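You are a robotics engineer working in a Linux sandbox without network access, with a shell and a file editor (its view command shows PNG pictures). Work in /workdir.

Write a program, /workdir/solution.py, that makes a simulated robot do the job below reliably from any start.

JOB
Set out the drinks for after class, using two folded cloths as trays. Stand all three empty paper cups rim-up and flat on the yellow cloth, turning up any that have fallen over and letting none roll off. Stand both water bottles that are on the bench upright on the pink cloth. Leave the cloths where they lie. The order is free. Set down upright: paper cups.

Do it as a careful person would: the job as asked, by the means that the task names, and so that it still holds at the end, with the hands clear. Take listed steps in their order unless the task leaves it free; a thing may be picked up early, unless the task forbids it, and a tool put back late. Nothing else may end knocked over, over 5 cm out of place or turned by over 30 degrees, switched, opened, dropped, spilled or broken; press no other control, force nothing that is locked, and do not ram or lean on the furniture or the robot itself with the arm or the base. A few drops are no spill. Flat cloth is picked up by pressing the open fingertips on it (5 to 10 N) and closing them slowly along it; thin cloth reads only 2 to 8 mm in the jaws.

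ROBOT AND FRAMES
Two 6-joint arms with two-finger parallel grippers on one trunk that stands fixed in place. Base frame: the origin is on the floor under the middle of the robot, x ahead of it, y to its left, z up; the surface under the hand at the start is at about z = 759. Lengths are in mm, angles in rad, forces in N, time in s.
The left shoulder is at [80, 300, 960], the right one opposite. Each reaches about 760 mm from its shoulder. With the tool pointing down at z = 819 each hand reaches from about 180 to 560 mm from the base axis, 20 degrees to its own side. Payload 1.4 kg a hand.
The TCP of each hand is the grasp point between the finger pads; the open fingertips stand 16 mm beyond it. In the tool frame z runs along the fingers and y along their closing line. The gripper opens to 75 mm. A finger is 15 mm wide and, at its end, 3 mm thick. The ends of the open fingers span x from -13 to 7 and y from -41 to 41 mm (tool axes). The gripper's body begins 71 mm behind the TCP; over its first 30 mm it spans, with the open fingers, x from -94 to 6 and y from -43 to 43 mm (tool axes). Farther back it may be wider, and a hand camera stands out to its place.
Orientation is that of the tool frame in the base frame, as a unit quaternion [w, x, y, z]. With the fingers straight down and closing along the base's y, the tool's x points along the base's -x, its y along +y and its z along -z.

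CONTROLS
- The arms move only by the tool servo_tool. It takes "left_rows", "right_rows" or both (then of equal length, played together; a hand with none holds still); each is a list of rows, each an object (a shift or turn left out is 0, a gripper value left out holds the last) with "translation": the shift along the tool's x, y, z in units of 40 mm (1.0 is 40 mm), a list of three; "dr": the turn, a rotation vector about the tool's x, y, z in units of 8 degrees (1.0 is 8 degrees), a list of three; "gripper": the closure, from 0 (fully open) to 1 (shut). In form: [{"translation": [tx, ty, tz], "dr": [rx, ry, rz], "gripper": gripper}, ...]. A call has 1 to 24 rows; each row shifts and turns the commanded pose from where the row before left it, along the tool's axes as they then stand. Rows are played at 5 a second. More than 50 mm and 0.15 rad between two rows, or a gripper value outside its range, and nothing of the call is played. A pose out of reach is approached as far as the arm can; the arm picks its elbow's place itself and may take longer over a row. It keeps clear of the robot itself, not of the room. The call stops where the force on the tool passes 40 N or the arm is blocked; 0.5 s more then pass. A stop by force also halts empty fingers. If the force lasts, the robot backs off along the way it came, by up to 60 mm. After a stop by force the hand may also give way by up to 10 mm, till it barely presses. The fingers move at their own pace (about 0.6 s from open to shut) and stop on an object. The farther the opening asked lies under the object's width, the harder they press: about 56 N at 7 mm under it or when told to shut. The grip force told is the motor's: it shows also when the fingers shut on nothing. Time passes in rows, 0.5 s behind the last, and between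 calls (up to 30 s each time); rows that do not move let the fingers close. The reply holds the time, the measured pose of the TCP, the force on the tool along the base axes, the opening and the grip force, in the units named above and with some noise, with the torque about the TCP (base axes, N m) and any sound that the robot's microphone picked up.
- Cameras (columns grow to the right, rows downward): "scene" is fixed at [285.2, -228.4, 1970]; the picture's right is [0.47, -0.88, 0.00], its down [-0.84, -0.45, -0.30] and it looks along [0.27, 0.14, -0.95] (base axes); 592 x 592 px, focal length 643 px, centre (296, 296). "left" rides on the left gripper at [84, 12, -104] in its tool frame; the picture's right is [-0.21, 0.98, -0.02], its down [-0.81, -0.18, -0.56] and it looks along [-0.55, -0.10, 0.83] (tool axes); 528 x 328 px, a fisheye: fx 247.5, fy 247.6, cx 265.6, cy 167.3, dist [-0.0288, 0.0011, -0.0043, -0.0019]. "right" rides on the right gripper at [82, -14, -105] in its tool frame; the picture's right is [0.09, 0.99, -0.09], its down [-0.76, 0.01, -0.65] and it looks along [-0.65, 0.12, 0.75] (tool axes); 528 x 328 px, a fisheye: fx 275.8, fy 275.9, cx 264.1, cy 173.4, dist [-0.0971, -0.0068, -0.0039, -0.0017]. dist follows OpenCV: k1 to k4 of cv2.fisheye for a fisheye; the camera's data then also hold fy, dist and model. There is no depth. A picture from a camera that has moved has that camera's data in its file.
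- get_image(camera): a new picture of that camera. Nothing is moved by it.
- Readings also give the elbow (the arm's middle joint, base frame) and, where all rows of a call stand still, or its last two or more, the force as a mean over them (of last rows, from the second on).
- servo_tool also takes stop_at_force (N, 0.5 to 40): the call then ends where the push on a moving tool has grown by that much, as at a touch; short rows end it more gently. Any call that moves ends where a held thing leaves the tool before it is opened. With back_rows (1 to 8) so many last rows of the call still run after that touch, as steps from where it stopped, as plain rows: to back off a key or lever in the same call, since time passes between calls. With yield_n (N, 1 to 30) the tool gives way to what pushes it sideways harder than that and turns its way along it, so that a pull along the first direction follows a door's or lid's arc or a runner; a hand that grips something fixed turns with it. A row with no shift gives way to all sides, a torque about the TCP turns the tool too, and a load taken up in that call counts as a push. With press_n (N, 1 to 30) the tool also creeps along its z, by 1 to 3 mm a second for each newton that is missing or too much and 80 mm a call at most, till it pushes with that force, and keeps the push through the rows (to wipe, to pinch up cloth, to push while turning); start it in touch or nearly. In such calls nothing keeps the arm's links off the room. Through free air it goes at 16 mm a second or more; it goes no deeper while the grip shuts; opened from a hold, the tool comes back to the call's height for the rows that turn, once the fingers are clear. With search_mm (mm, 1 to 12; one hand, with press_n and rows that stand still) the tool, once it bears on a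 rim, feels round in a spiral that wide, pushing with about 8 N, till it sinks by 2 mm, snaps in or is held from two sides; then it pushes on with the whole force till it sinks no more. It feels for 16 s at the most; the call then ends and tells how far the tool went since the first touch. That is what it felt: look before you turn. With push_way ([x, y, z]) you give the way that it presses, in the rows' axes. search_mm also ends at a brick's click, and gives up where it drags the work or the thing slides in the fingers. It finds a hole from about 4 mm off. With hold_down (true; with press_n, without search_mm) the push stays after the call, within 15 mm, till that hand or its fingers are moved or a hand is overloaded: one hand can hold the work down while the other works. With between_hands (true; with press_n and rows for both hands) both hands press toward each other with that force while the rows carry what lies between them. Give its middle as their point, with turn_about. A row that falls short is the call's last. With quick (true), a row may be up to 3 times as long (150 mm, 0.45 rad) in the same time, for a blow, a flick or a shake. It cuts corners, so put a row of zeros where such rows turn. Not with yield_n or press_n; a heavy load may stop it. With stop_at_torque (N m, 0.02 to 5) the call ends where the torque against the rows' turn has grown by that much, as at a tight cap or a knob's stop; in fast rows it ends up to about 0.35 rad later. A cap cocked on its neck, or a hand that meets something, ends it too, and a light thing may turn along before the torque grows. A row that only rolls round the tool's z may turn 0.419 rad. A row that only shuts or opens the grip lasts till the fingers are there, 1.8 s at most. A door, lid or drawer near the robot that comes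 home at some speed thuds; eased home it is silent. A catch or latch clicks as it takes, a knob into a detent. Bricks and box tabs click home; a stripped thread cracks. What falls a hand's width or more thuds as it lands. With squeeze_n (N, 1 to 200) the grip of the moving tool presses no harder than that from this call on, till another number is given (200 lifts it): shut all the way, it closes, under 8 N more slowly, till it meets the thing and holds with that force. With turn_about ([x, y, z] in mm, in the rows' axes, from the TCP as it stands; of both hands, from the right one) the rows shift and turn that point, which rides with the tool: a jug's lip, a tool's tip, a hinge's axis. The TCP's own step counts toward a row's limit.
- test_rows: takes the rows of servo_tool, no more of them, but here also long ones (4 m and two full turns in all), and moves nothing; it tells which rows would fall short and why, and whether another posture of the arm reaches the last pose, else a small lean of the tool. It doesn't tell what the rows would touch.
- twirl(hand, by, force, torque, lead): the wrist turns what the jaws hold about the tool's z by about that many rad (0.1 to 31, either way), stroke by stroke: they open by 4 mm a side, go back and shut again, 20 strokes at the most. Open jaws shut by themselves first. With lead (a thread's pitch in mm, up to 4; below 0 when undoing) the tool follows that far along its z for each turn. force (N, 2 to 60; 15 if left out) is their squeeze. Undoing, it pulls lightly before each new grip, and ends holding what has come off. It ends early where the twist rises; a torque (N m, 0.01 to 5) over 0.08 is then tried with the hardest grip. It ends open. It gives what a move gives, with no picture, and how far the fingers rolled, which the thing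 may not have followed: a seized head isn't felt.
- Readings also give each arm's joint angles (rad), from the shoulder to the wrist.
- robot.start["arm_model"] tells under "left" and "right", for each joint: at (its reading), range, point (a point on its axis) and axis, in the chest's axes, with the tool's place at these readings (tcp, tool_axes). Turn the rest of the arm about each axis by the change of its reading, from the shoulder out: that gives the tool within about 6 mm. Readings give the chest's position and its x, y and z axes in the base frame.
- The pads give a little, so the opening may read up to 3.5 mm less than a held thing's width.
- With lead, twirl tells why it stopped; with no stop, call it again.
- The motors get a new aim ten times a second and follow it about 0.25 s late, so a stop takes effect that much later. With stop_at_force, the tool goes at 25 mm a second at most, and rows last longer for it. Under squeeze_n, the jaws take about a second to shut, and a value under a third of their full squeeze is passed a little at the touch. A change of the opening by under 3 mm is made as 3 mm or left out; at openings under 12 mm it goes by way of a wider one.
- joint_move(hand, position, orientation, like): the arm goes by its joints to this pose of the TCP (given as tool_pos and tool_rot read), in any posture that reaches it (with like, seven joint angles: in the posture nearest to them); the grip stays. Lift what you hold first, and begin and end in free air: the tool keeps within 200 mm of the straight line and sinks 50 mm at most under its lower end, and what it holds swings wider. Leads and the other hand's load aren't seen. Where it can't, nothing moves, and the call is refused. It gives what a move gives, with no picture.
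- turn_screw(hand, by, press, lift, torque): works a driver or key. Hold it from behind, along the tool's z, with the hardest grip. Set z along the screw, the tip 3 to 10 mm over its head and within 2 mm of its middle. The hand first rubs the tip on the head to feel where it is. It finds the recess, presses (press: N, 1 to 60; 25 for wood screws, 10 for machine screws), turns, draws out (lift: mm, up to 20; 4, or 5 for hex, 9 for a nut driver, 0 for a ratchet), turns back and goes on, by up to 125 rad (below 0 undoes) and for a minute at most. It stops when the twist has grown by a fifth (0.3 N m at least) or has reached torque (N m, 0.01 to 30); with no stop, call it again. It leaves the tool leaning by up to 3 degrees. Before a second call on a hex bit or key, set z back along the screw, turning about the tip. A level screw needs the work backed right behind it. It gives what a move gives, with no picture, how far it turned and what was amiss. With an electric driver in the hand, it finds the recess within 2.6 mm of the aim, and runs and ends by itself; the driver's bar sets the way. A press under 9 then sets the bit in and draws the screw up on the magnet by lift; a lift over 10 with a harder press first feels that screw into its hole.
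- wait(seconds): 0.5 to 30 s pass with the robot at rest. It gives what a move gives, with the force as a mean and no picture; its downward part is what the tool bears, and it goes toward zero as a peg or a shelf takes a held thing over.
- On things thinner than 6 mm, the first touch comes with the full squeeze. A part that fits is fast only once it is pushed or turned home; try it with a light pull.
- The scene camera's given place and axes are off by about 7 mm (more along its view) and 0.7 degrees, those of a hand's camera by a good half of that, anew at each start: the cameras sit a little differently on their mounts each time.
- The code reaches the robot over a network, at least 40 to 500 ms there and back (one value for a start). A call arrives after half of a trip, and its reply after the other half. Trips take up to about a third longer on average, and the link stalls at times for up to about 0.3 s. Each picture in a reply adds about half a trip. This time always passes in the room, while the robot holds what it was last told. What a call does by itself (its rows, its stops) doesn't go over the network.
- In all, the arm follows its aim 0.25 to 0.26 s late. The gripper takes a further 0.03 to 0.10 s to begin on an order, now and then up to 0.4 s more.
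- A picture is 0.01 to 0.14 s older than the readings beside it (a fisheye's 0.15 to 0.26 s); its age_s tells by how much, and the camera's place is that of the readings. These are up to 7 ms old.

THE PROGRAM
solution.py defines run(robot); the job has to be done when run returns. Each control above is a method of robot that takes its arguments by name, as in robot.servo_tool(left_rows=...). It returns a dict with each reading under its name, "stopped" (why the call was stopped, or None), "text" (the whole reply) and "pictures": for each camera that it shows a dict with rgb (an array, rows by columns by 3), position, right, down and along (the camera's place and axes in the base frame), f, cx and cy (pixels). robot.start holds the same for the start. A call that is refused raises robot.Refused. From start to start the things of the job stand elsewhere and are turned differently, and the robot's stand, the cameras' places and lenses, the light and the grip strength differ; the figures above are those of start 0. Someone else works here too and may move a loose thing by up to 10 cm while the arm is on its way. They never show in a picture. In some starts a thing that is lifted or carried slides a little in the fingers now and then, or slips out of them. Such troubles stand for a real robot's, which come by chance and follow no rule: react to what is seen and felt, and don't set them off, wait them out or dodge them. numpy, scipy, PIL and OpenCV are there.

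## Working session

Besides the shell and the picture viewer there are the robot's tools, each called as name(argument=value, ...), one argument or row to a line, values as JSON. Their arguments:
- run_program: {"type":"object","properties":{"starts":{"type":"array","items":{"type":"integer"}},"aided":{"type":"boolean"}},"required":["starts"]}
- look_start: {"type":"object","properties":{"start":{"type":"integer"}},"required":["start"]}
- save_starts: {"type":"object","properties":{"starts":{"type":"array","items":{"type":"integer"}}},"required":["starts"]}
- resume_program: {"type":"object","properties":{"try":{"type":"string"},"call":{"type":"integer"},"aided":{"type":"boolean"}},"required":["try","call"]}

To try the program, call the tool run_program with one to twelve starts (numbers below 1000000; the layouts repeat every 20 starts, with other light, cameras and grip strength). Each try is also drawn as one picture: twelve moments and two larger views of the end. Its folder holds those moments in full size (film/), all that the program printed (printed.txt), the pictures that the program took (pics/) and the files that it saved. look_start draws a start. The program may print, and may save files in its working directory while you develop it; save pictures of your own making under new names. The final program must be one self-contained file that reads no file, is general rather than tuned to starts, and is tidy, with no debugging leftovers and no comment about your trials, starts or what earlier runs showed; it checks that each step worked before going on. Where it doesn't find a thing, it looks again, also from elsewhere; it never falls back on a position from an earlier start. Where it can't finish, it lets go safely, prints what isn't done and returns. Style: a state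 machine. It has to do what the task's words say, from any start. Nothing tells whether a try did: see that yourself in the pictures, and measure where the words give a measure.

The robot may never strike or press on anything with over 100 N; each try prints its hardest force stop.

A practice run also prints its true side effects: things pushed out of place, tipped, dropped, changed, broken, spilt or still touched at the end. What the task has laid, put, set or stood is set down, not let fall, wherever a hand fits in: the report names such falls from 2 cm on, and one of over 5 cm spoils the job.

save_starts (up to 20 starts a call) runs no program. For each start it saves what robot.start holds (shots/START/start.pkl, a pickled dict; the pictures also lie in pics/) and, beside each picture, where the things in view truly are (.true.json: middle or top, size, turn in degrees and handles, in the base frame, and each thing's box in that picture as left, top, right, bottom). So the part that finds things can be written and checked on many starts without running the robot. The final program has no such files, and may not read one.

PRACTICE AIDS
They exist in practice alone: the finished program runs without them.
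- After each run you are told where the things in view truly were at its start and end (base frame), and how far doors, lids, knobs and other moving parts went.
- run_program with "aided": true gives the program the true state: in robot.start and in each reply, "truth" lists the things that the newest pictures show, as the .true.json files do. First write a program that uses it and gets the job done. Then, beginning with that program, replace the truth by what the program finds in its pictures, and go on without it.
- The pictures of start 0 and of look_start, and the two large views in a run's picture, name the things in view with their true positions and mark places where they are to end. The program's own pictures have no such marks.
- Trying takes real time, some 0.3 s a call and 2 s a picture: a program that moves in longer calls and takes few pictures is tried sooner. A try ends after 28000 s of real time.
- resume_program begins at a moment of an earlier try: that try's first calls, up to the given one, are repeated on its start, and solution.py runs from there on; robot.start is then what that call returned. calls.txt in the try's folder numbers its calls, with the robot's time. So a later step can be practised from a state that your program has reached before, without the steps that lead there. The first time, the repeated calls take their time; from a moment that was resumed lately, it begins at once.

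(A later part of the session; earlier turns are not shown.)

View /workdir/my/g0.png

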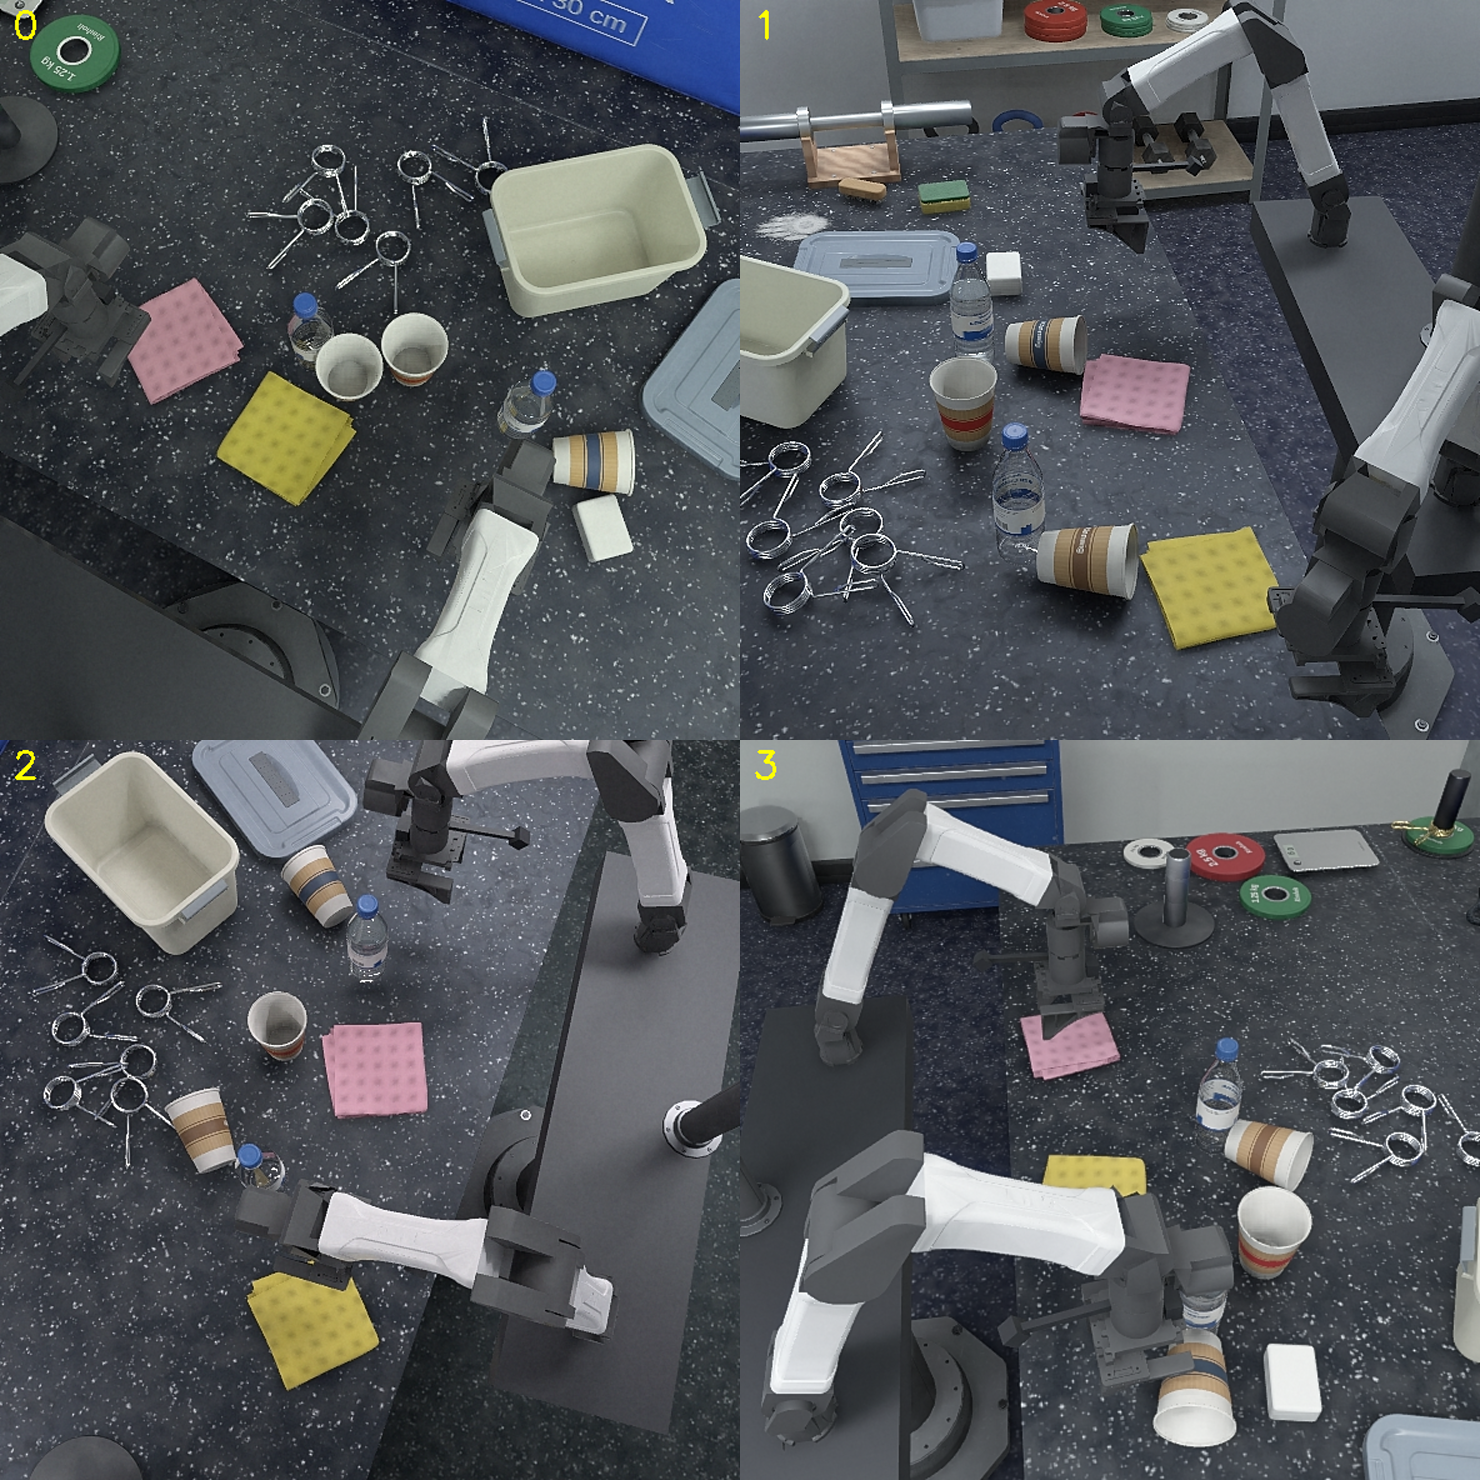

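View /workdir/my/g1.png

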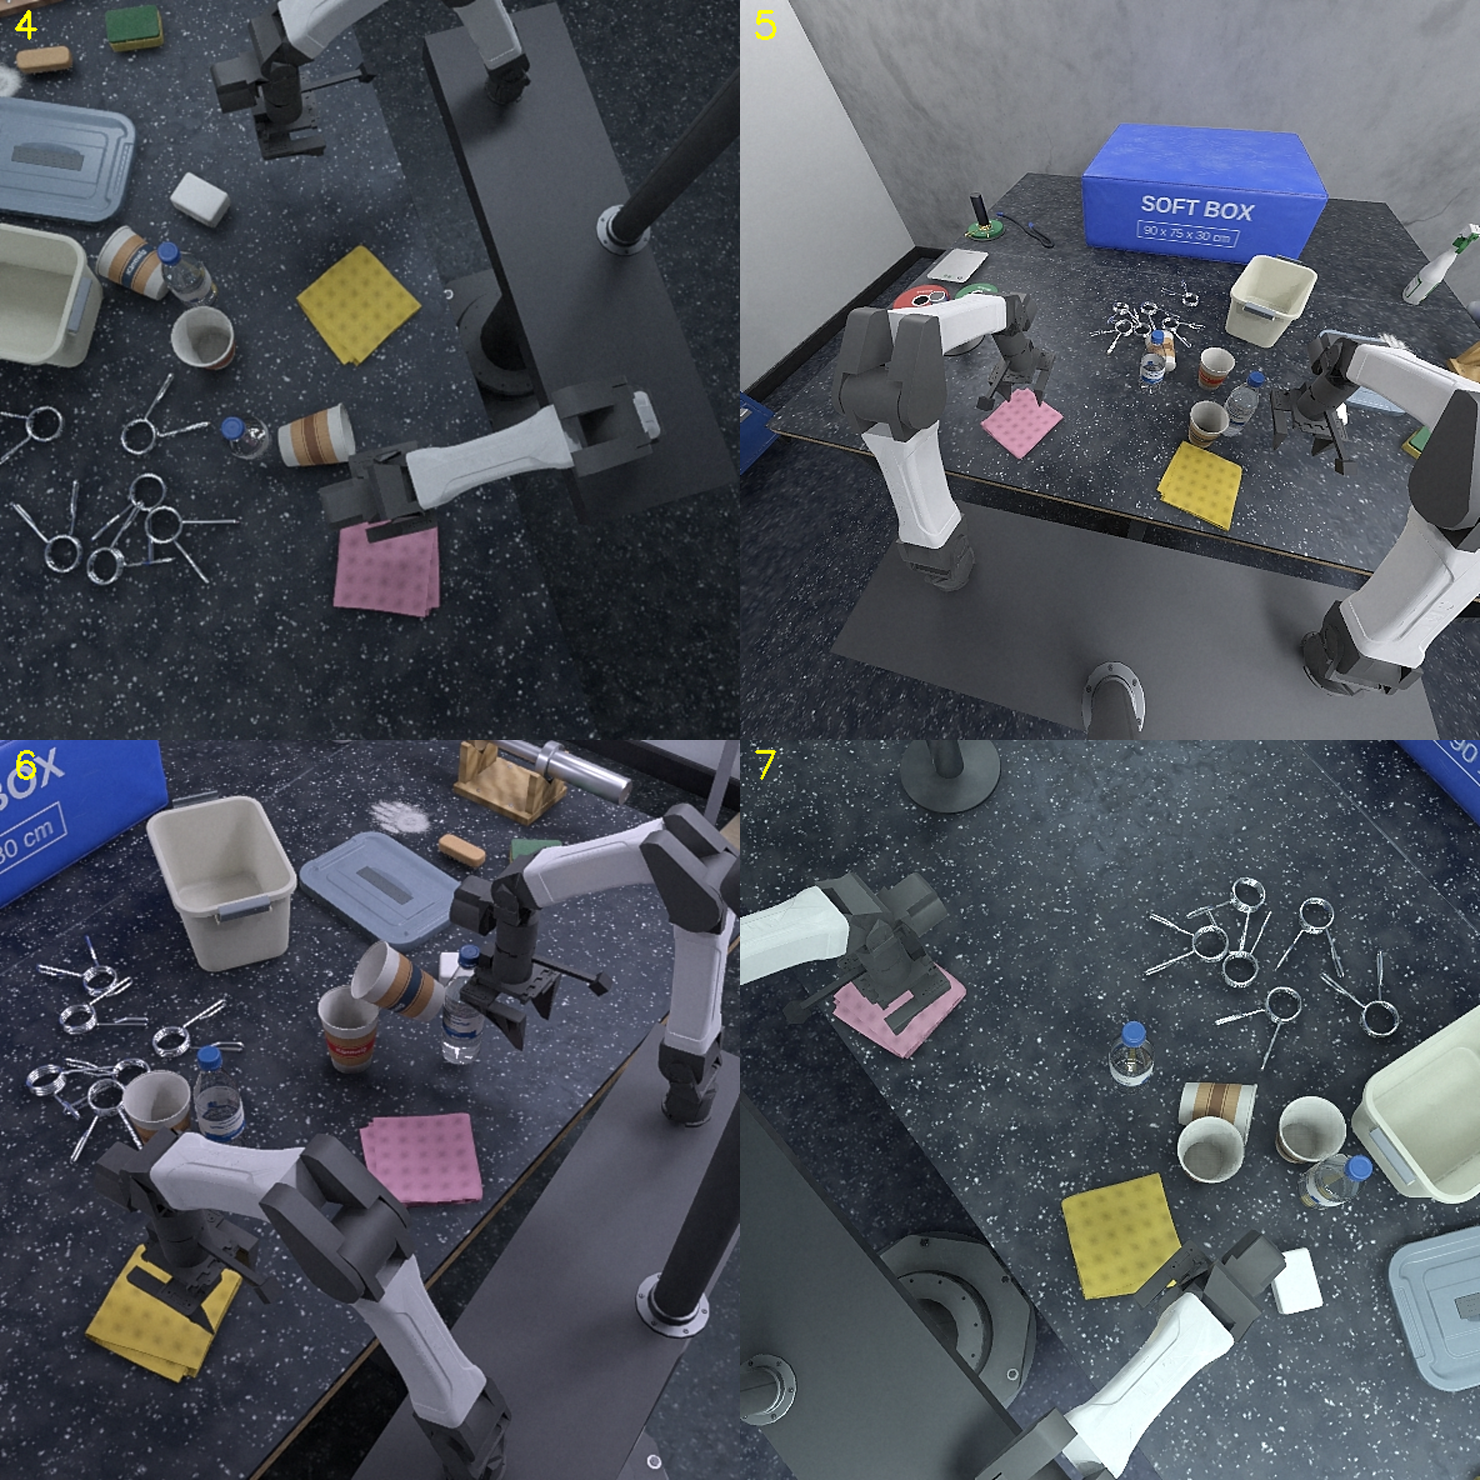

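View /workdir/my/g2.png

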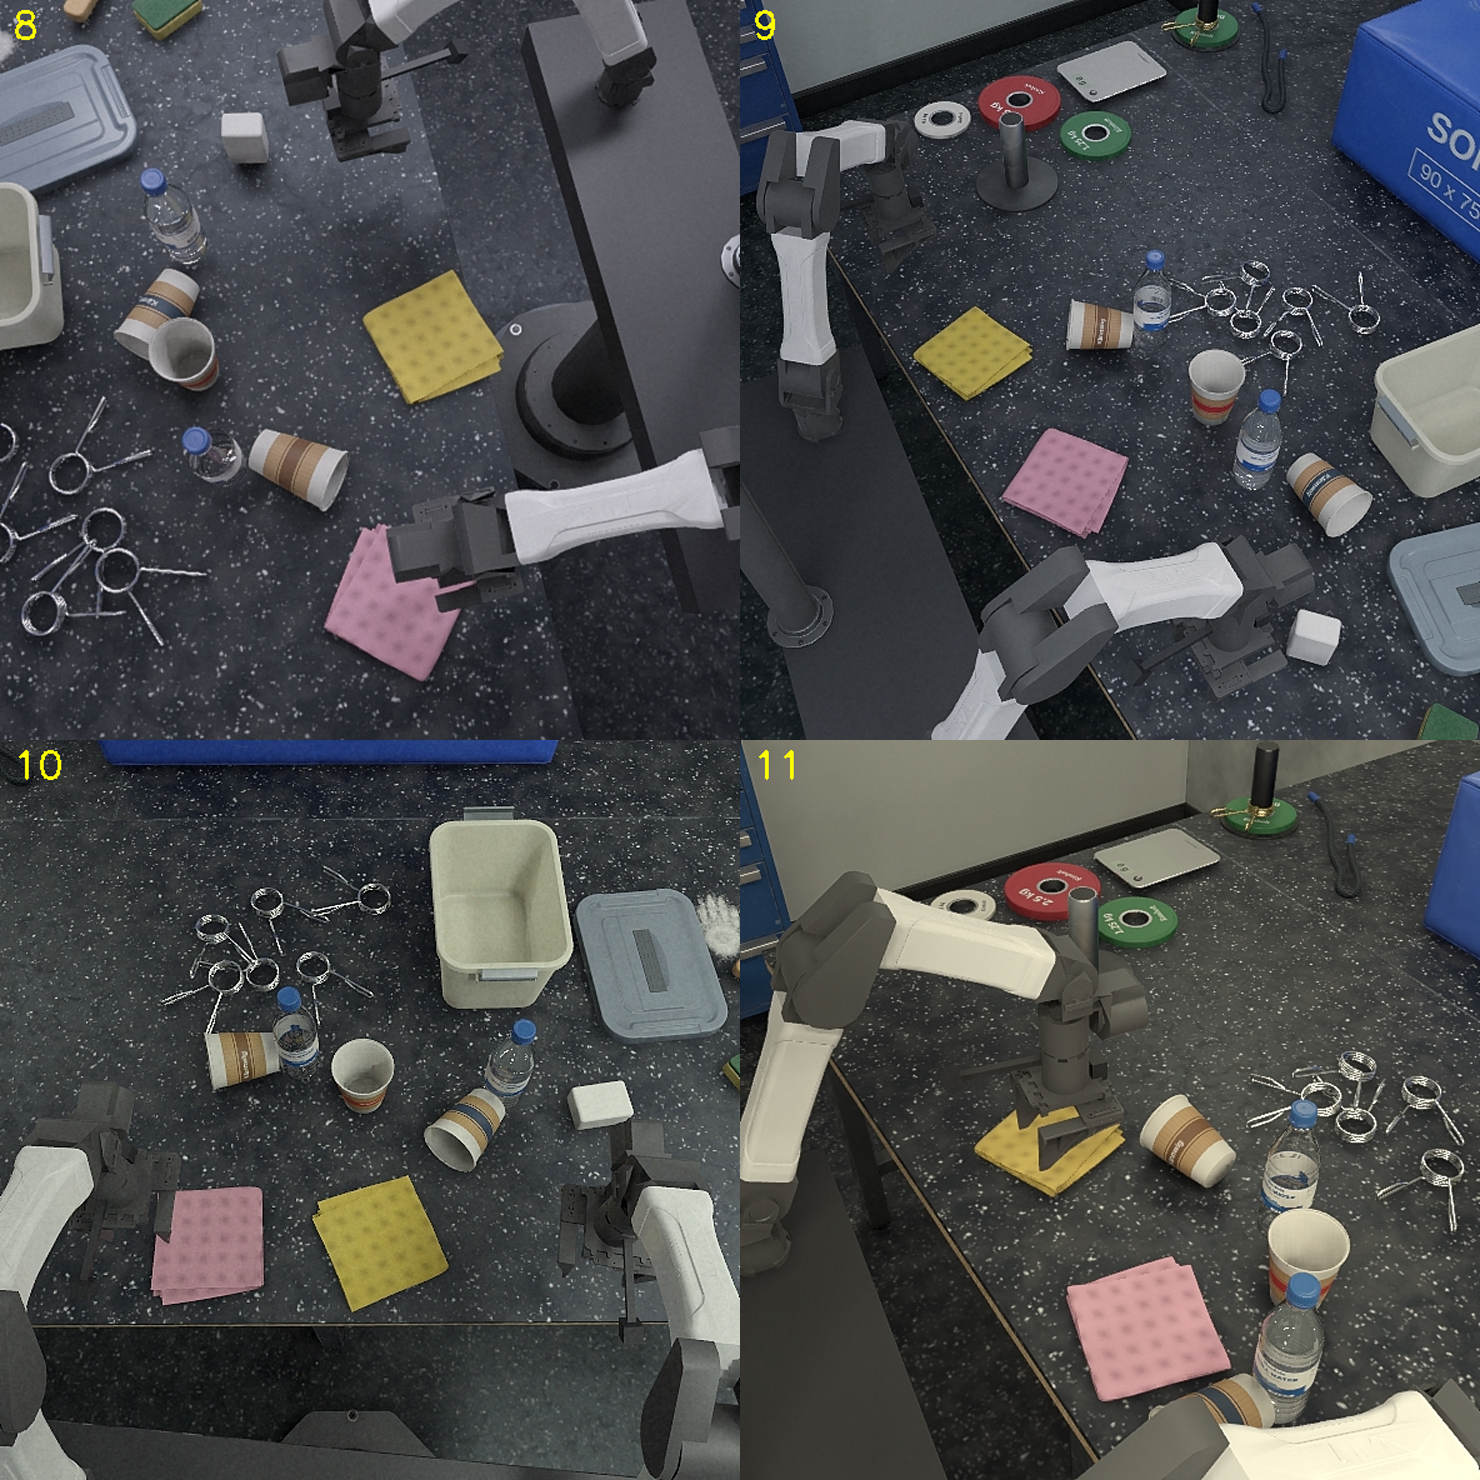

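View /workdir/my/g3.png

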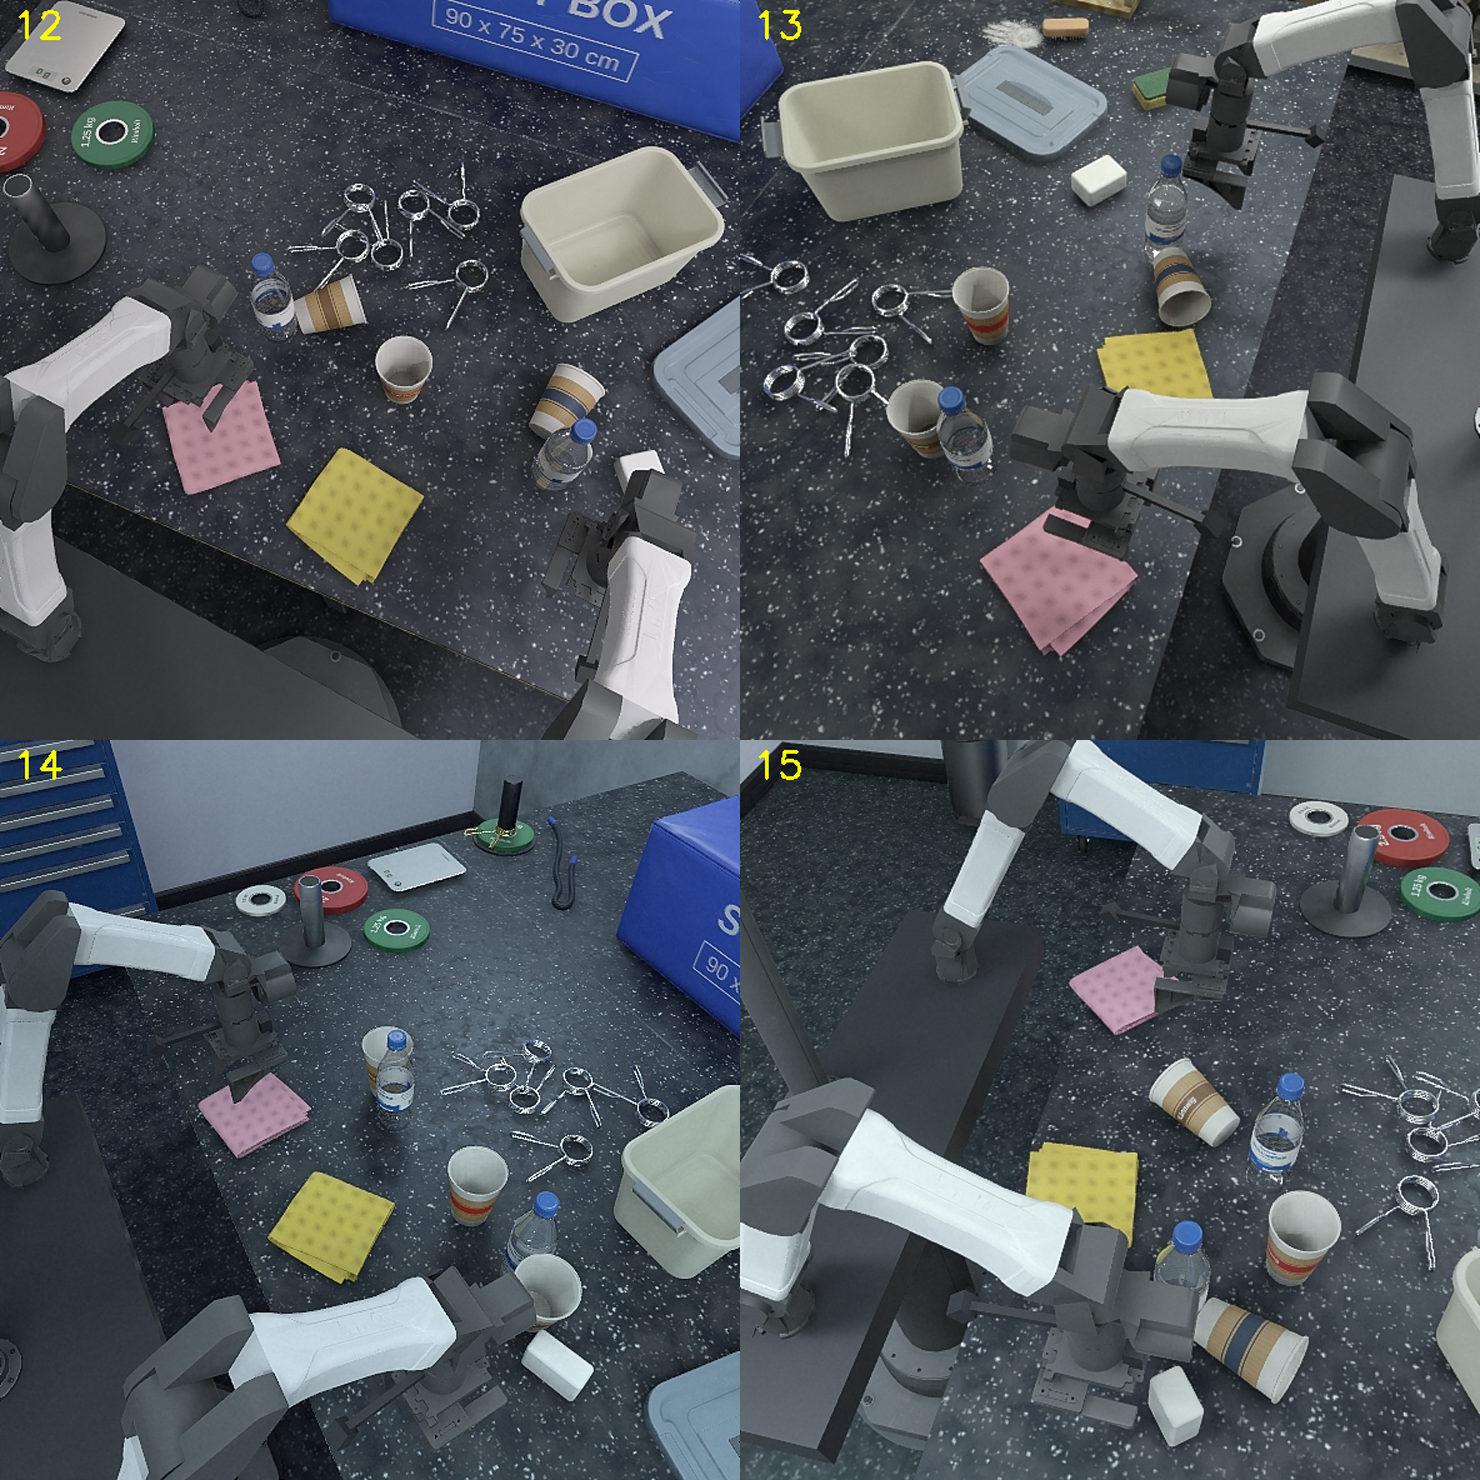

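View /workdir/my/g4.png

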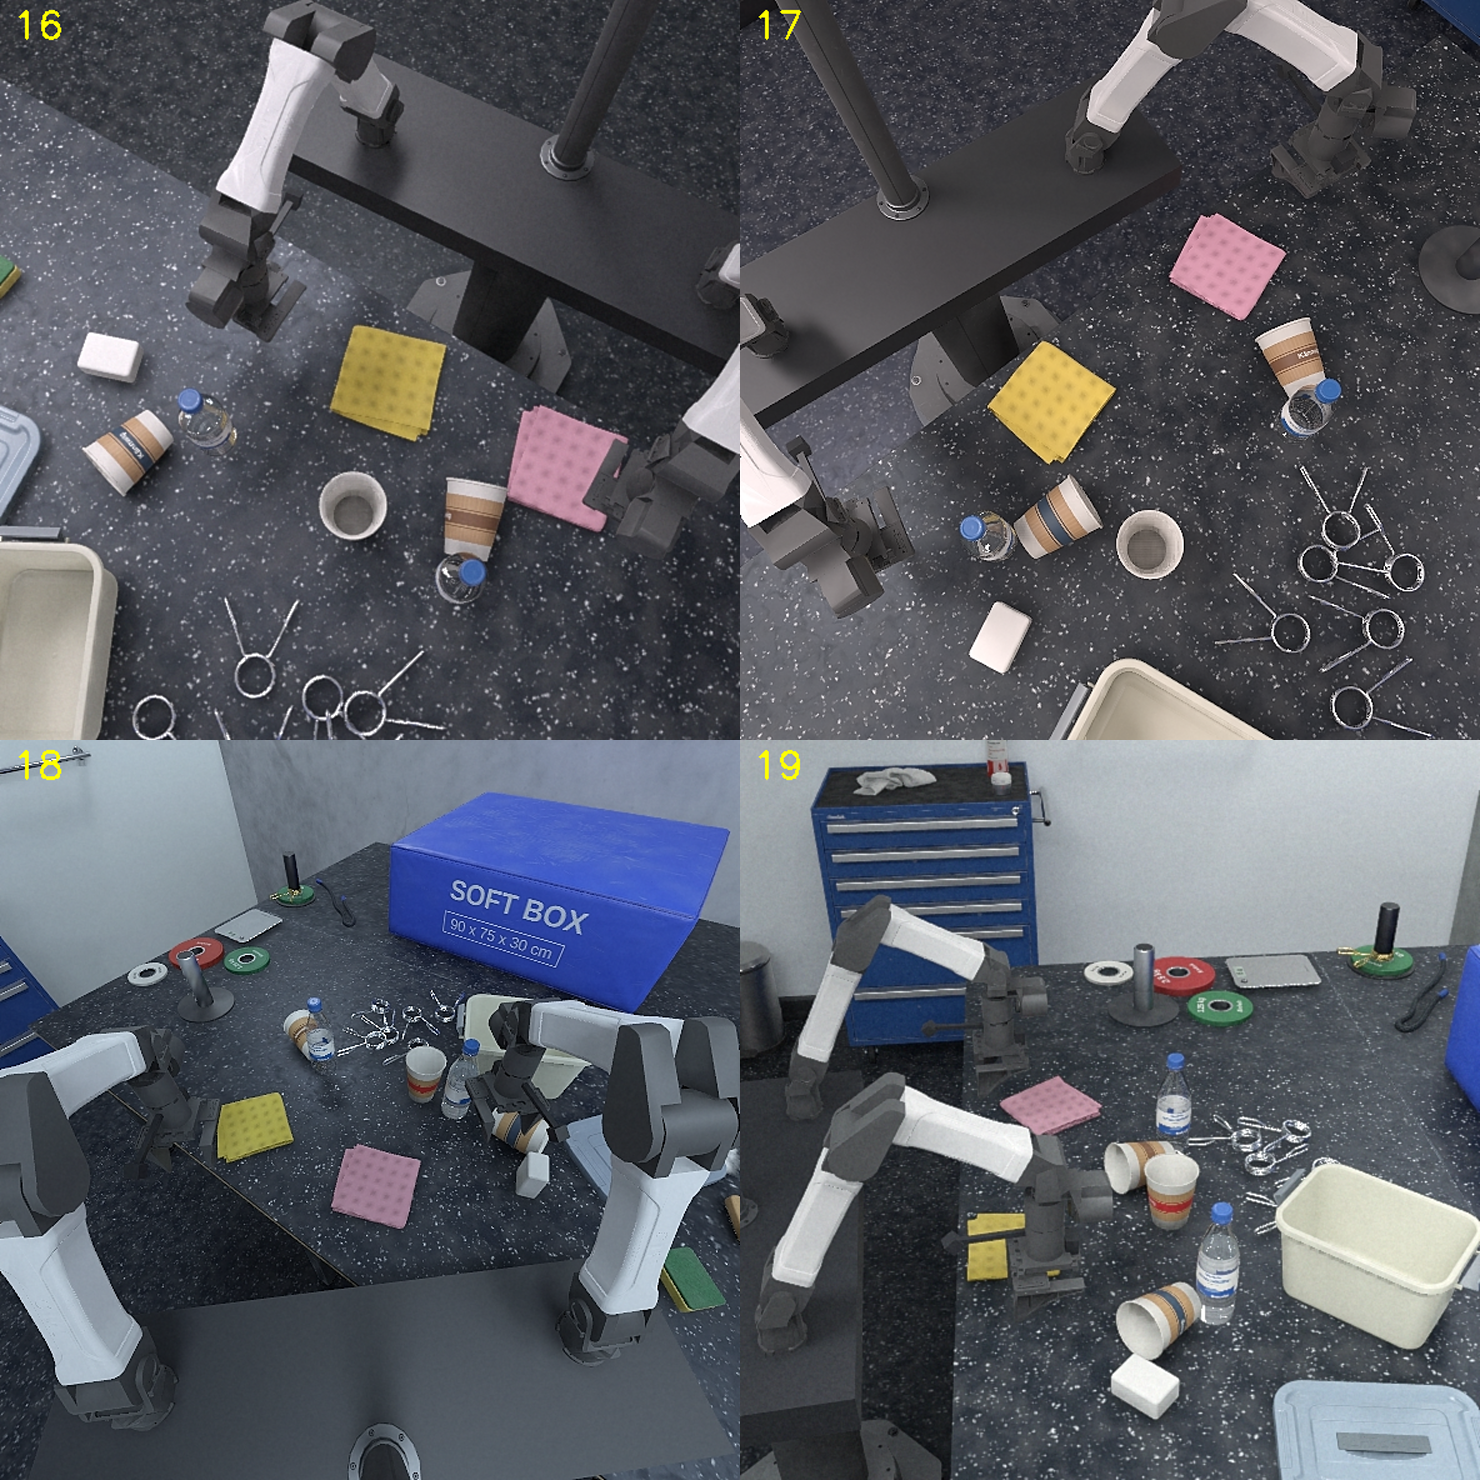

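```bash
cd /workdir; python3 -c "
import json,os,numpy as np
for s in range(20):
    seen={}
    for c in ['scene','left','right']:
        f=f'shots/{s}/pics/000_{c}.true.json'
        if not os.path.exists(f): continue
        for t in json.load(open(f))['things']:
            seen[(t['name'],tuple(t['centre']))]=t
    print('---',s)
    for k in sorted(seen):
        t=seen[k]
        if 'collar' in t['name'] or t['name']=='lid': continue
        if 'corners' in t:
            c=np.array(t['corners']); print(' cloth',[int(v) for v in t['centre']],np.linalg.norm(c[1]-c[0]).round(),np.linalg.norm(c[2]-c[1]).round(),c[0,2],t['top_z'])
        else: print(' ',t['name'],[int(v) for v in t['centre']],[int(v) for v in t.get('size',[])],t.get('yaw'),t.get('tilt'),t.get('foot_top_z'))
"
```

```text
--- 0
  chalk block [556, -451, 778] [60, 85, 40] -48.0 0 [758.0, 798.0]
 cloth [460, 22, 768] 148.0 167.0 772.0 778.0
 cloth [520, 257, 768] 167.0 149.0 772.0 778.0
  paper cup [582, -20, 816] [96, 94, 109] 87.0 6 [755.0, 877.0]
  paper cup [634, -396, 798] [96, 94, 109] 18.0 82 [724.0, 872.0]
  paper cup [653, -93, 813] [96, 94, 109] 178.0 0 [759.0, 867.0]
  water bottle [601, 50, 865] [64, 64, 213] 80.0 0 [758.0, 971.0]
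  water bottle [650, -276, 865] [64, 64, 213] 143.0 0 [758.0, 971.0]
--- 1
  chalk block [626, -353, 781] [60, 85, 40] 0.0 0 [761.0, 801.0]
 cloth [384, 350, 770] 167.0 148.0 774.0 780.0
 cloth [438, -28, 770] 167.0 148.0 774.0 780.0
  paper cup [545, 320, 800] [95, 93, 116] 73.0 82 [742.0, 858.0]
  paper cup [567, -121, 800] [95, 93, 116] 76.0 82 [731.0, 869.0]
  paper cup [694, 39, 819] [95, 93, 116] 77.0 0 [761.0, 877.0]
  plate post [644, 759, 846] [176, 176, 170] -43.0 0 [761.0, 931.0]
  water bottle [627, 261, 867] [64, 64, 213] 13.0 0 [761.0, 974.0]
  water bottle [681, -143, 867] [64, 64, 213] -138.0 0 [761.0, 974.0]
--- 2
  box lid [761, -483, 767] [294, 212, 22] -40.0 0 [756.0, 777.0]
  chalk block [479, -420, 786] [60, 85, 40] 5.0 90 [756.0, 816.0]
  cream box front latch [755, -149, 908] [] None None None
 cloth [438, 408, 765] 168.0 149.0 769.0 776.0
 cloth [444, 2, 765] 148.0 167.0 769.0 776.0
  grey lid handle [761, -483, 773] [] None None None
  paper cup [602, -5, 813] [90, 88, 115] -2.0 0 [756.0, 871.0]
  paper cup [614, -279, 793] [90, 88, 115] 48.0 83 [740.0, 846.0]
  paper cup [675, 181, 793] [90, 88, 115] 8.0 83 [732.0, 854.0]
 cloth [579, -696, 772] 90.0 59.0 759.0 788.0
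  water bottle [504, -176, 862] [64, 64, 213] 46.0 0 [756.0, 969.0]
  water bottle [562, 224, 862] [64, 64, 213] 84.0 0 [756.0, 969.0]
--- 3
--- 4
  chalk block [616, -280, 788] [60, 85, 40] 44.0 0 [768.0, 808.0]
 cloth [405, -23, 777] 148.0 167.0 781.0 787.0
 cloth [472, 404, 777] 167.0 149.0 781.0 787.0
  paper cup [532, 184, 808] [97, 94, 107] -98.0 81 [739.0, 876.0]
  paper cup [658, -15, 821] [97, 94, 107] 168.0 0 [768.0, 875.0]
  paper cup [741, -182, 807] [97, 94, 107] -137.0 82 [753.0, 861.0]
 cloth [653, -646, 784] 90.0 59.0 771.0 800.0
  water bottle [633, 156, 874] [64, 64, 213] 84.0 0 [768.0, 981.0]
  water bottle [660, -120, 874] [64, 64, 213] -3.0 0 [768.0, 981.0]
--- 5
  chalk block [548, -444, 796] [60, 85, 40] -9.0 90 [753.0, 838.0]
  cream box front latch [803, -257, 905] [] None None None
 cloth [335, -134, 763] 148.0 168.0 766.0 773.0
 cloth [407, 342, 763] 148.0 167.0 766.0 773.0
  paper cup [454, -131, 806] [88, 86, 105] -129.0 0 [753.0, 858.0]
  paper cup [639, -152, 806] [88, 86, 105] -147.0 0 [753.0, 858.0]
  paper cup [696, -5, 790] [88, 86, 105] -9.0 82 [736.0, 844.0]
 cloth [537, -685, 769] 90.0 62.0 770.0 785.0
  water bottle [501, -204, 860] [64, 64, 213] -126.0 0 [753.0, 966.0]
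  water bottle [588, 17, 860] [64, 64, 213] -73.0 0 [753.0, 966.0]
--- 6
--- 7
  chalk block [585, -382, 779] [60, 85, 40] -29.0 0 [759.0, 799.0]
  cream box front latch [773, -337, 912] [] None None None
 cloth [434, 355, 769] 148.0 167.0 773.0 779.0
 cloth [444, -172, 769] 149.0 167.0 773.0 779.0
  paper cup [613, -166, 812] [94, 92, 104] 87.0 0 [759.0, 864.0]
  paper cup [677, -124, 798] [94, 92, 104] 23.0 82 [726.0, 870.0]
  paper cup [741, -241, 812] [94, 92, 104] 17.0 0 [759.0, 864.0]
  water bottle [622, 9, 866] [64, 64, 213] 178.0 0 [759.0, 972.0]
  water bottle [712, -314, 866] [64, 64, 213] 94.0 0 [759.0, 972.0]
--- 8
  chalk block [610, -365, 801] [60, 85, 40] -10.0 90 [758.0, 843.0]
 cloth [396, -7, 768] 167.0 148.0 772.0 778.0
 cloth [527, 341, 768] 168.0 148.0 772.0 778.0
  paper cup [625, 137, 794] [87, 85, 119] -115.0 83 [728.0, 861.0]
  paper cup [742, -32, 818] [87, 85, 119] 66.0 0 [758.0, 877.0]
  paper cup [776, -117, 794] [87, 85, 119] -30.0 83 [728.0, 861.0]
  water bottle [726, 112, 865] [64, 64, 213] -4.0 0 [758.0, 971.0]
  water bottle [729, -231, 865] [64, 64, 213] 100.0 0 [758.0, 971.0]
--- 9
  chalk block [591, -309, 796] [60, 85, 40] -42.0 90 [753.0, 838.0]
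 cloth [345, 411, 763] 168.0 148.0 767.0 773.0
 cloth [392, 94, 763] 167.0 148.0 767.0 773.0
  paper cup [566, 345, 791] [92, 90, 113] 54.0 83 [720.0, 861.0]
  paper cup [672, 120, 810] [92, 90, 113] -128.0 0 [753.0, 866.0]
  paper cup [743, -114, 792] [92, 90, 113] -168.0 82 [722.0, 861.0]
  plate post [591, 810, 838] [176, 176, 170] -132.0 0 [753.0, 923.0]
 cloth [674, -506, 770] 62.0 89.0 770.0 785.0
  water bottle [651, 309, 860] [64, 64, 213] 16.0 0 [753.0, 966.0]
  water bottle [670, -20, 860] [64, 64, 213] -7.0 0 [753.0, 966.0]
--- 10
  chalk block [685, -342, 790] [60, 85, 40] 14.0 0 [770.0, 810.0]
  cream box front latch [820, -175, 922] [] None None None
 cloth [418, 233, 779] 148.0 167.0 783.0 789.0
 cloth [448, -15, 779] 148.0 167.0 783.0 789.0
  paper cup [625, -138, 807] [92, 90, 106] -120.0 82 [740.0, 874.0]
  paper cup [678, 28, 823] [92, 90, 106] -55.0 0 [770.0, 876.0]
  paper cup [711, 223, 808] [92, 90, 106] 8.0 82 [737.0, 878.0]
  water bottle [698, -188, 876] [64, 64, 213] -95.0 0 [770.0, 983.0]
  water bottle [721, 134, 876] [64, 64, 213] -76.0 0 [770.0, 983.0]
--- 11
  chalk block [673, -239, 771] [60, 85, 40] -19.0 0 [751.0, 791.0]
 cloth [439, 78, 760] 148.0 167.0 764.0 770.0
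 cloth [463, 407, 760] 167.0 148.0 764.0 770.0
  paper cup [438, -82, 789] [92, 90, 110] -82.0 82 [734.0, 843.0]
  paper cup [620, 285, 789] [92, 90, 110] -16.0 82 [727.0, 851.0]
  paper cup [626, 36, 806] [92, 90, 110] 87.0 0 [751.0, 861.0]
 cloth [766, -535, 767] 89.0 59.0 754.0 783.0
  water bottle [527, -71, 857] [64, 64, 213] -65.0 0 [751.0, 964.0]
  water bottle [670, 133, 857] [64, 64, 213] -73.0 0 [751.0, 964.0]
--- 12
--- 13
  chalk block [655, -325, 789] [60, 85, 40] -35.0 0 [769.0, 809.0]
 cloth [446, 27, 779] 167.0 148.0 783.0 789.0
 cloth [481, 360, 779] 168.0 149.0 783.0 789.0
  paper cup [458, -136, 804] [84, 82, 112] -149.0 83 [745.0, 863.0]
  paper cup [724, 23, 825] [84, 82, 112] -21.0 0 [769.0, 882.0]
  paper cup [729, 231, 826] [84, 82, 112] 174.0 0 [769.0, 882.0]
 cloth [618, -600, 786] 60.0 90.0 798.0 801.0
  water bottle [503, -215, 876] [64, 64, 213] -146.0 0 [769.0, 982.0]
  water bottle [653, 250, 876] [64, 64, 213] 167.0 0 [769.0, 982.0]
--- 14
  chalk block [627, -325, 785] [60, 85, 40] 23.0 90 [755.0, 815.0]
  cream box front latch [840, -239, 907] [] None None None
 cloth [440, 325, 764] 148.0 167.0 768.0 774.0
 cloth [457, 36, 764] 148.0 167.0 768.0 774.0
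  paper cup [650, -244, 818] [92, 90, 119] -76.0 7 [751.0, 884.0]
  paper cup [673, -47, 814] [92, 90, 119] 130.0 0 [755.0, 874.0]
  paper cup [686, 258, 814] [92, 90, 119] -100.0 0 [755.0, 874.0]
  water bottle [659, 183, 861] [64, 64, 213] -84.0 0 [755.0, 968.0]
  water bottle [678, -182, 861] [64, 64, 213] -71.0 0 [755.0, 968.0]
--- 15
  box lid [777, -463, 770] [294, 212, 22] -13.0 0 [759.0, 781.0]
  chalk block [520, -293, 802] [60, 85, 40] -52.0 90 [759.0, 844.0]
 cloth [323, 412, 769] 149.0 168.0 773.0 779.0
 cloth [339, -18, 769] 167.0 148.0 773.0 779.0
  grey lid handle [777, -463, 777] [] None None None
  paper cup [480, 152, 795] [86, 84, 121] 43.0 83 [730.0, 861.0]
  paper cup [592, -198, 795] [86, 84, 121] 76.0 83 [729.0, 861.0]
  paper cup [638, -66, 820] [86, 84, 121] -69.0 0 [759.0, 881.0]
 cloth [568, -586, 776] 62.0 90.0 776.0 791.0
  water bottle [503, -165, 866] [64, 64, 213] 137.0 0 [759.0, 972.0]
  water bottle [596, 70, 866] [64, 64, 213] -20.0 0 [759.0, 972.0]
--- 16
  chalk block [588, -494, 783] [60, 85, 40] 16.0 0 [763.0, 803.0]
 cloth [402, 215, 772] 167.0 148.0 776.0 783.0
 cloth [409, -89, 772] 148.0 167.0 776.0 783.0
  paper cup [550, 122, 802] [94, 91, 108] -13.0 82 [744.0, 859.0]
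  paper cup [623, -37, 817] [94, 91, 108] -52.0 0 [763.0, 871.0]
  paper cup [697, -377, 802] [94, 91, 108] -108.0 82 [740.0, 863.0]
  water bottle [617, -283, 869] [64, 64, 213] 121.0 0 [763.0, 976.0]
  water bottle [639, 140, 869] [64, 64, 213] -11.0 0 [763.0, 976.0]
--- 17
  chalk block [642, -232, 777] [60, 85, 40] 31.0 0 [757.0, 797.0]
  cream box front latch [777, -189, 910] [] None None None
 cloth [327, 419, 767] 148.0 167.0 771.0 777.0
 cloth [370, 24, 767] 167.0 148.0 771.0 777.0
  paper cup [544, 397, 797] [96, 93, 112] 81.0 82 [727.0, 867.0]
  paper cup [546, -72, 797] [96, 93, 112] -158.0 82 [729.0, 864.0]
  paper cup [658, 22, 814] [96, 93, 112] 60.0 0 [757.0, 870.0]
  plate post [575, 775, 842] [176, 176, 170] -67.0 0 [757.0, 927.0]
 cloth [653, -579, 774] 89.0 60.0 761.0 789.0
  water bottle [517, -167, 864] [64, 64, 213] 180.0 0 [757.0, 970.0]
  water bottle [628, 337, 864] [64, 64, 213] 43.0 0 [757.0, 970.0]
--- 18
  box lid [382, -628, 772] [294, 212, 22] -80.0 0 [761.0, 783.0]
  chalk block [340, -355, 804] [60, 85, 40] -22.0 90 [761.0, 846.0]
  cream box front latch [704, -283, 913] [] None None None
  cream box rear latch [606, -589, 903] [] None None None
 cloth [378, -39, 771] 167.0 148.0 775.0 781.0
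 cloth [562, 232, 771] 167.0 148.0 775.0 781.0
  grey lid handle [382, -628, 778] [] None None None
  paper cup [453, -370, 799] [92, 90, 120] -46.0 83 [743.0, 855.0]
  paper cup [613, -186, 821] [92, 90, 120] 67.0 0 [761.0, 882.0]
  paper cup [817, 92, 799] [92, 90, 120] -71.0 83 [730.0, 869.0]
  storage box [656, -432, 840] [306, 205, 158] 72.0 0 [761.0, 919.0]
  water bottle [553, -256, 868] [64, 64, 213] -34.0 0 [761.0, 974.0]
  water bottle [731, 53, 868] [64, 64, 213] -109.0 0 [761.0, 974.0]
--- 19
```

```bash
mkdir -p /workdir/dev && cd /workdir && cat > dev/base0.py <<'EOF'
import numpy as np, cv2, pickle, time, os
from scipy.spatial.transform import Rotation as Rot
def quat_R(q): return Rot.from_quat([q[1],q[2],q[3],q[0]]).as_matrix()
def R_quat(R):
    q=Rot.from_matrix(R).as_quat(); return [float(q[3]),float(q[0]),float(q[1]),float(q[2])]
def ypr(yaw,pitch,roll):
    R0=np.array([[-1,0,0],[0,1,0],[0,0,-1.]])
    return Rot.from_euler('z',yaw,degrees=True).as_matrix()@Rot.from_euler('y',pitch-90,degrees=True).as_matrix()@R0@Rot.from_euler('z',roll,degrees=True).as_matrix()
class B:
    def __init__(s,robot):
        s.r=robot; s.last=robot.start; s.log=[]
        s.cmd={h:s.pose(h) for h in('left','right')}
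    def pose(s,h): return np.array(s.last[h+'_tool_pos']),quat_R(s.last[h+'_tool_rot'])
    def rows(s,h,p,R,n,g=None):
        p0,R0=s.cmd[h]; rv=Rot.from_matrix(R0.T@R).as_rotvec(); out=[]; Rc=R0
        for i in range(n):
            r={'translation':list(map(float,Rc.T@(p-p0)/n/40)),'dr':list(map(float,np.degrees(rv)/n/8))}
            if g is not None: r['gripper']=g
            out.append(r); Rc=Rc@Rot.from_rotvec(rv/n).as_matrix()
        return out
    def go(s,step=30,g=None,kw={},**t):
        n=1
        for h,(p,R) in t.items():
            p0,R0=s.cmd[h]
            n=max(n,int(np.ceil(np.linalg.norm(np.array(p)-p0)/step)),int(np.ceil(Rot.from_matrix(R0.T@R).magnitude()/0.12)))
        rows={h+'_rows':s.rows(h,np.array(p,float),R,n,g) for h,(p,R) in t.items()}
        for i in range(0,n,24):
            s.last=s.r.servo_tool(**{k:v[i:i+24] for k,v in rows.items()},**kw)
        for h,(p,R) in t.items():
            s.cmd[h]=(np.array(p,float),R); s.rep(h)
    def rep(s,h):
        p,R=s.cmd[h]; pm,Rm=s.pose(h)
        print(f"t={s.last['time_s']} {h} cmd {np.round(p,1)} err {np.round(pm-p,1)} rot {np.round(np.degrees(Rot.from_matrix(Rm@R.T).as_rotvec()),2)} F {s.last[h+'_force']} w {s.last[h+'_width']} gf {s.last[h+'_grip_force']} stop {s.last['stopped']} pics {list(s.last['pictures'])}")
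    def pic(s,c,tag=''):
        r=s.r.get_image(camera=c)
        s.log.append(dict(cam=c,tag=tag,pic=r['pictures'][c],read={k:v for k,v in s.last.items() if k!='pictures'},reply={k:v for k,v in r.items() if k!='pictures'}))
        return r
    def save(s): pickle.dump(s.log,open('log.pkl','wb'))
EOF
cat dev/base0.py - > solution.py <<'EOF'
def run(robot):
    b=B(robot)
    print(os.getcwd(), os.listdir('.'), os.cpu_count())
    t=time.process_time(); a=np.random.rand(500,500); [a@a for _ in range(20)]; print('cpu',time.process_time()-t)
    b.go(left=([400,300,1080],ypr(0,90,0)),right=([400,-300,1080],ypr(0,90,0)))
    print(b.last['text'])
    b.go(left=([400,300,1080],ypr(0,90,0)),right=([400,-300,1080],ypr(0,90,0)))
    b.go(left=([400,300,1080],ypr(0,90,0)),right=([400,-300,1080],ypr(0,90,0)))
    r=b.pic('left'); print(r['text'], r.keys()); b.pic('right'); b.pic('scene')
    # look at right gripper with the left camera
    b.go(left=([380,130,1090],ypr(-80,50,0)),right=([400,-60,1080],ypr(0,90,0)))
    b.pic('left'); b.pic('scene')
    b.go(right=([400,-60,1080],ypr(0,90,0)),g=1.0)
    b.last=robot.wait(seconds=1); print(b.last['text'])
    b.pic('left'); b.pic('right')
    b.go(right=([400,-80,1080],ypr(0,90,90)),g=0.0)
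    b.pic('left'); b.pic('scene')
    b.go(right=([400,-120,1080],ypr(0,90,-70)),g=0.0)
    b.pic('left'); b.pic('scene')
    b.go(left=([300,400,1090],ypr(20,70,0)),right=([420,-200,1200],ypr(0,60,0)))
    b.go(right=([420,-200,1380],ypr(0,0,0)))
    b.pic('scene')
    b.go(right=([420,-200,1380],ypr(0,0,90)))
    b.pic('scene')
    b.go(right=([420,-200,1380],ypr(0,0,90)),g=1.0)
    b.pic('scene')
    print(robot.test_rows(right_rows=[{'translation':[0,0,10]}])['text'])
    b.save()
EOF
```

```text
(no output)
```

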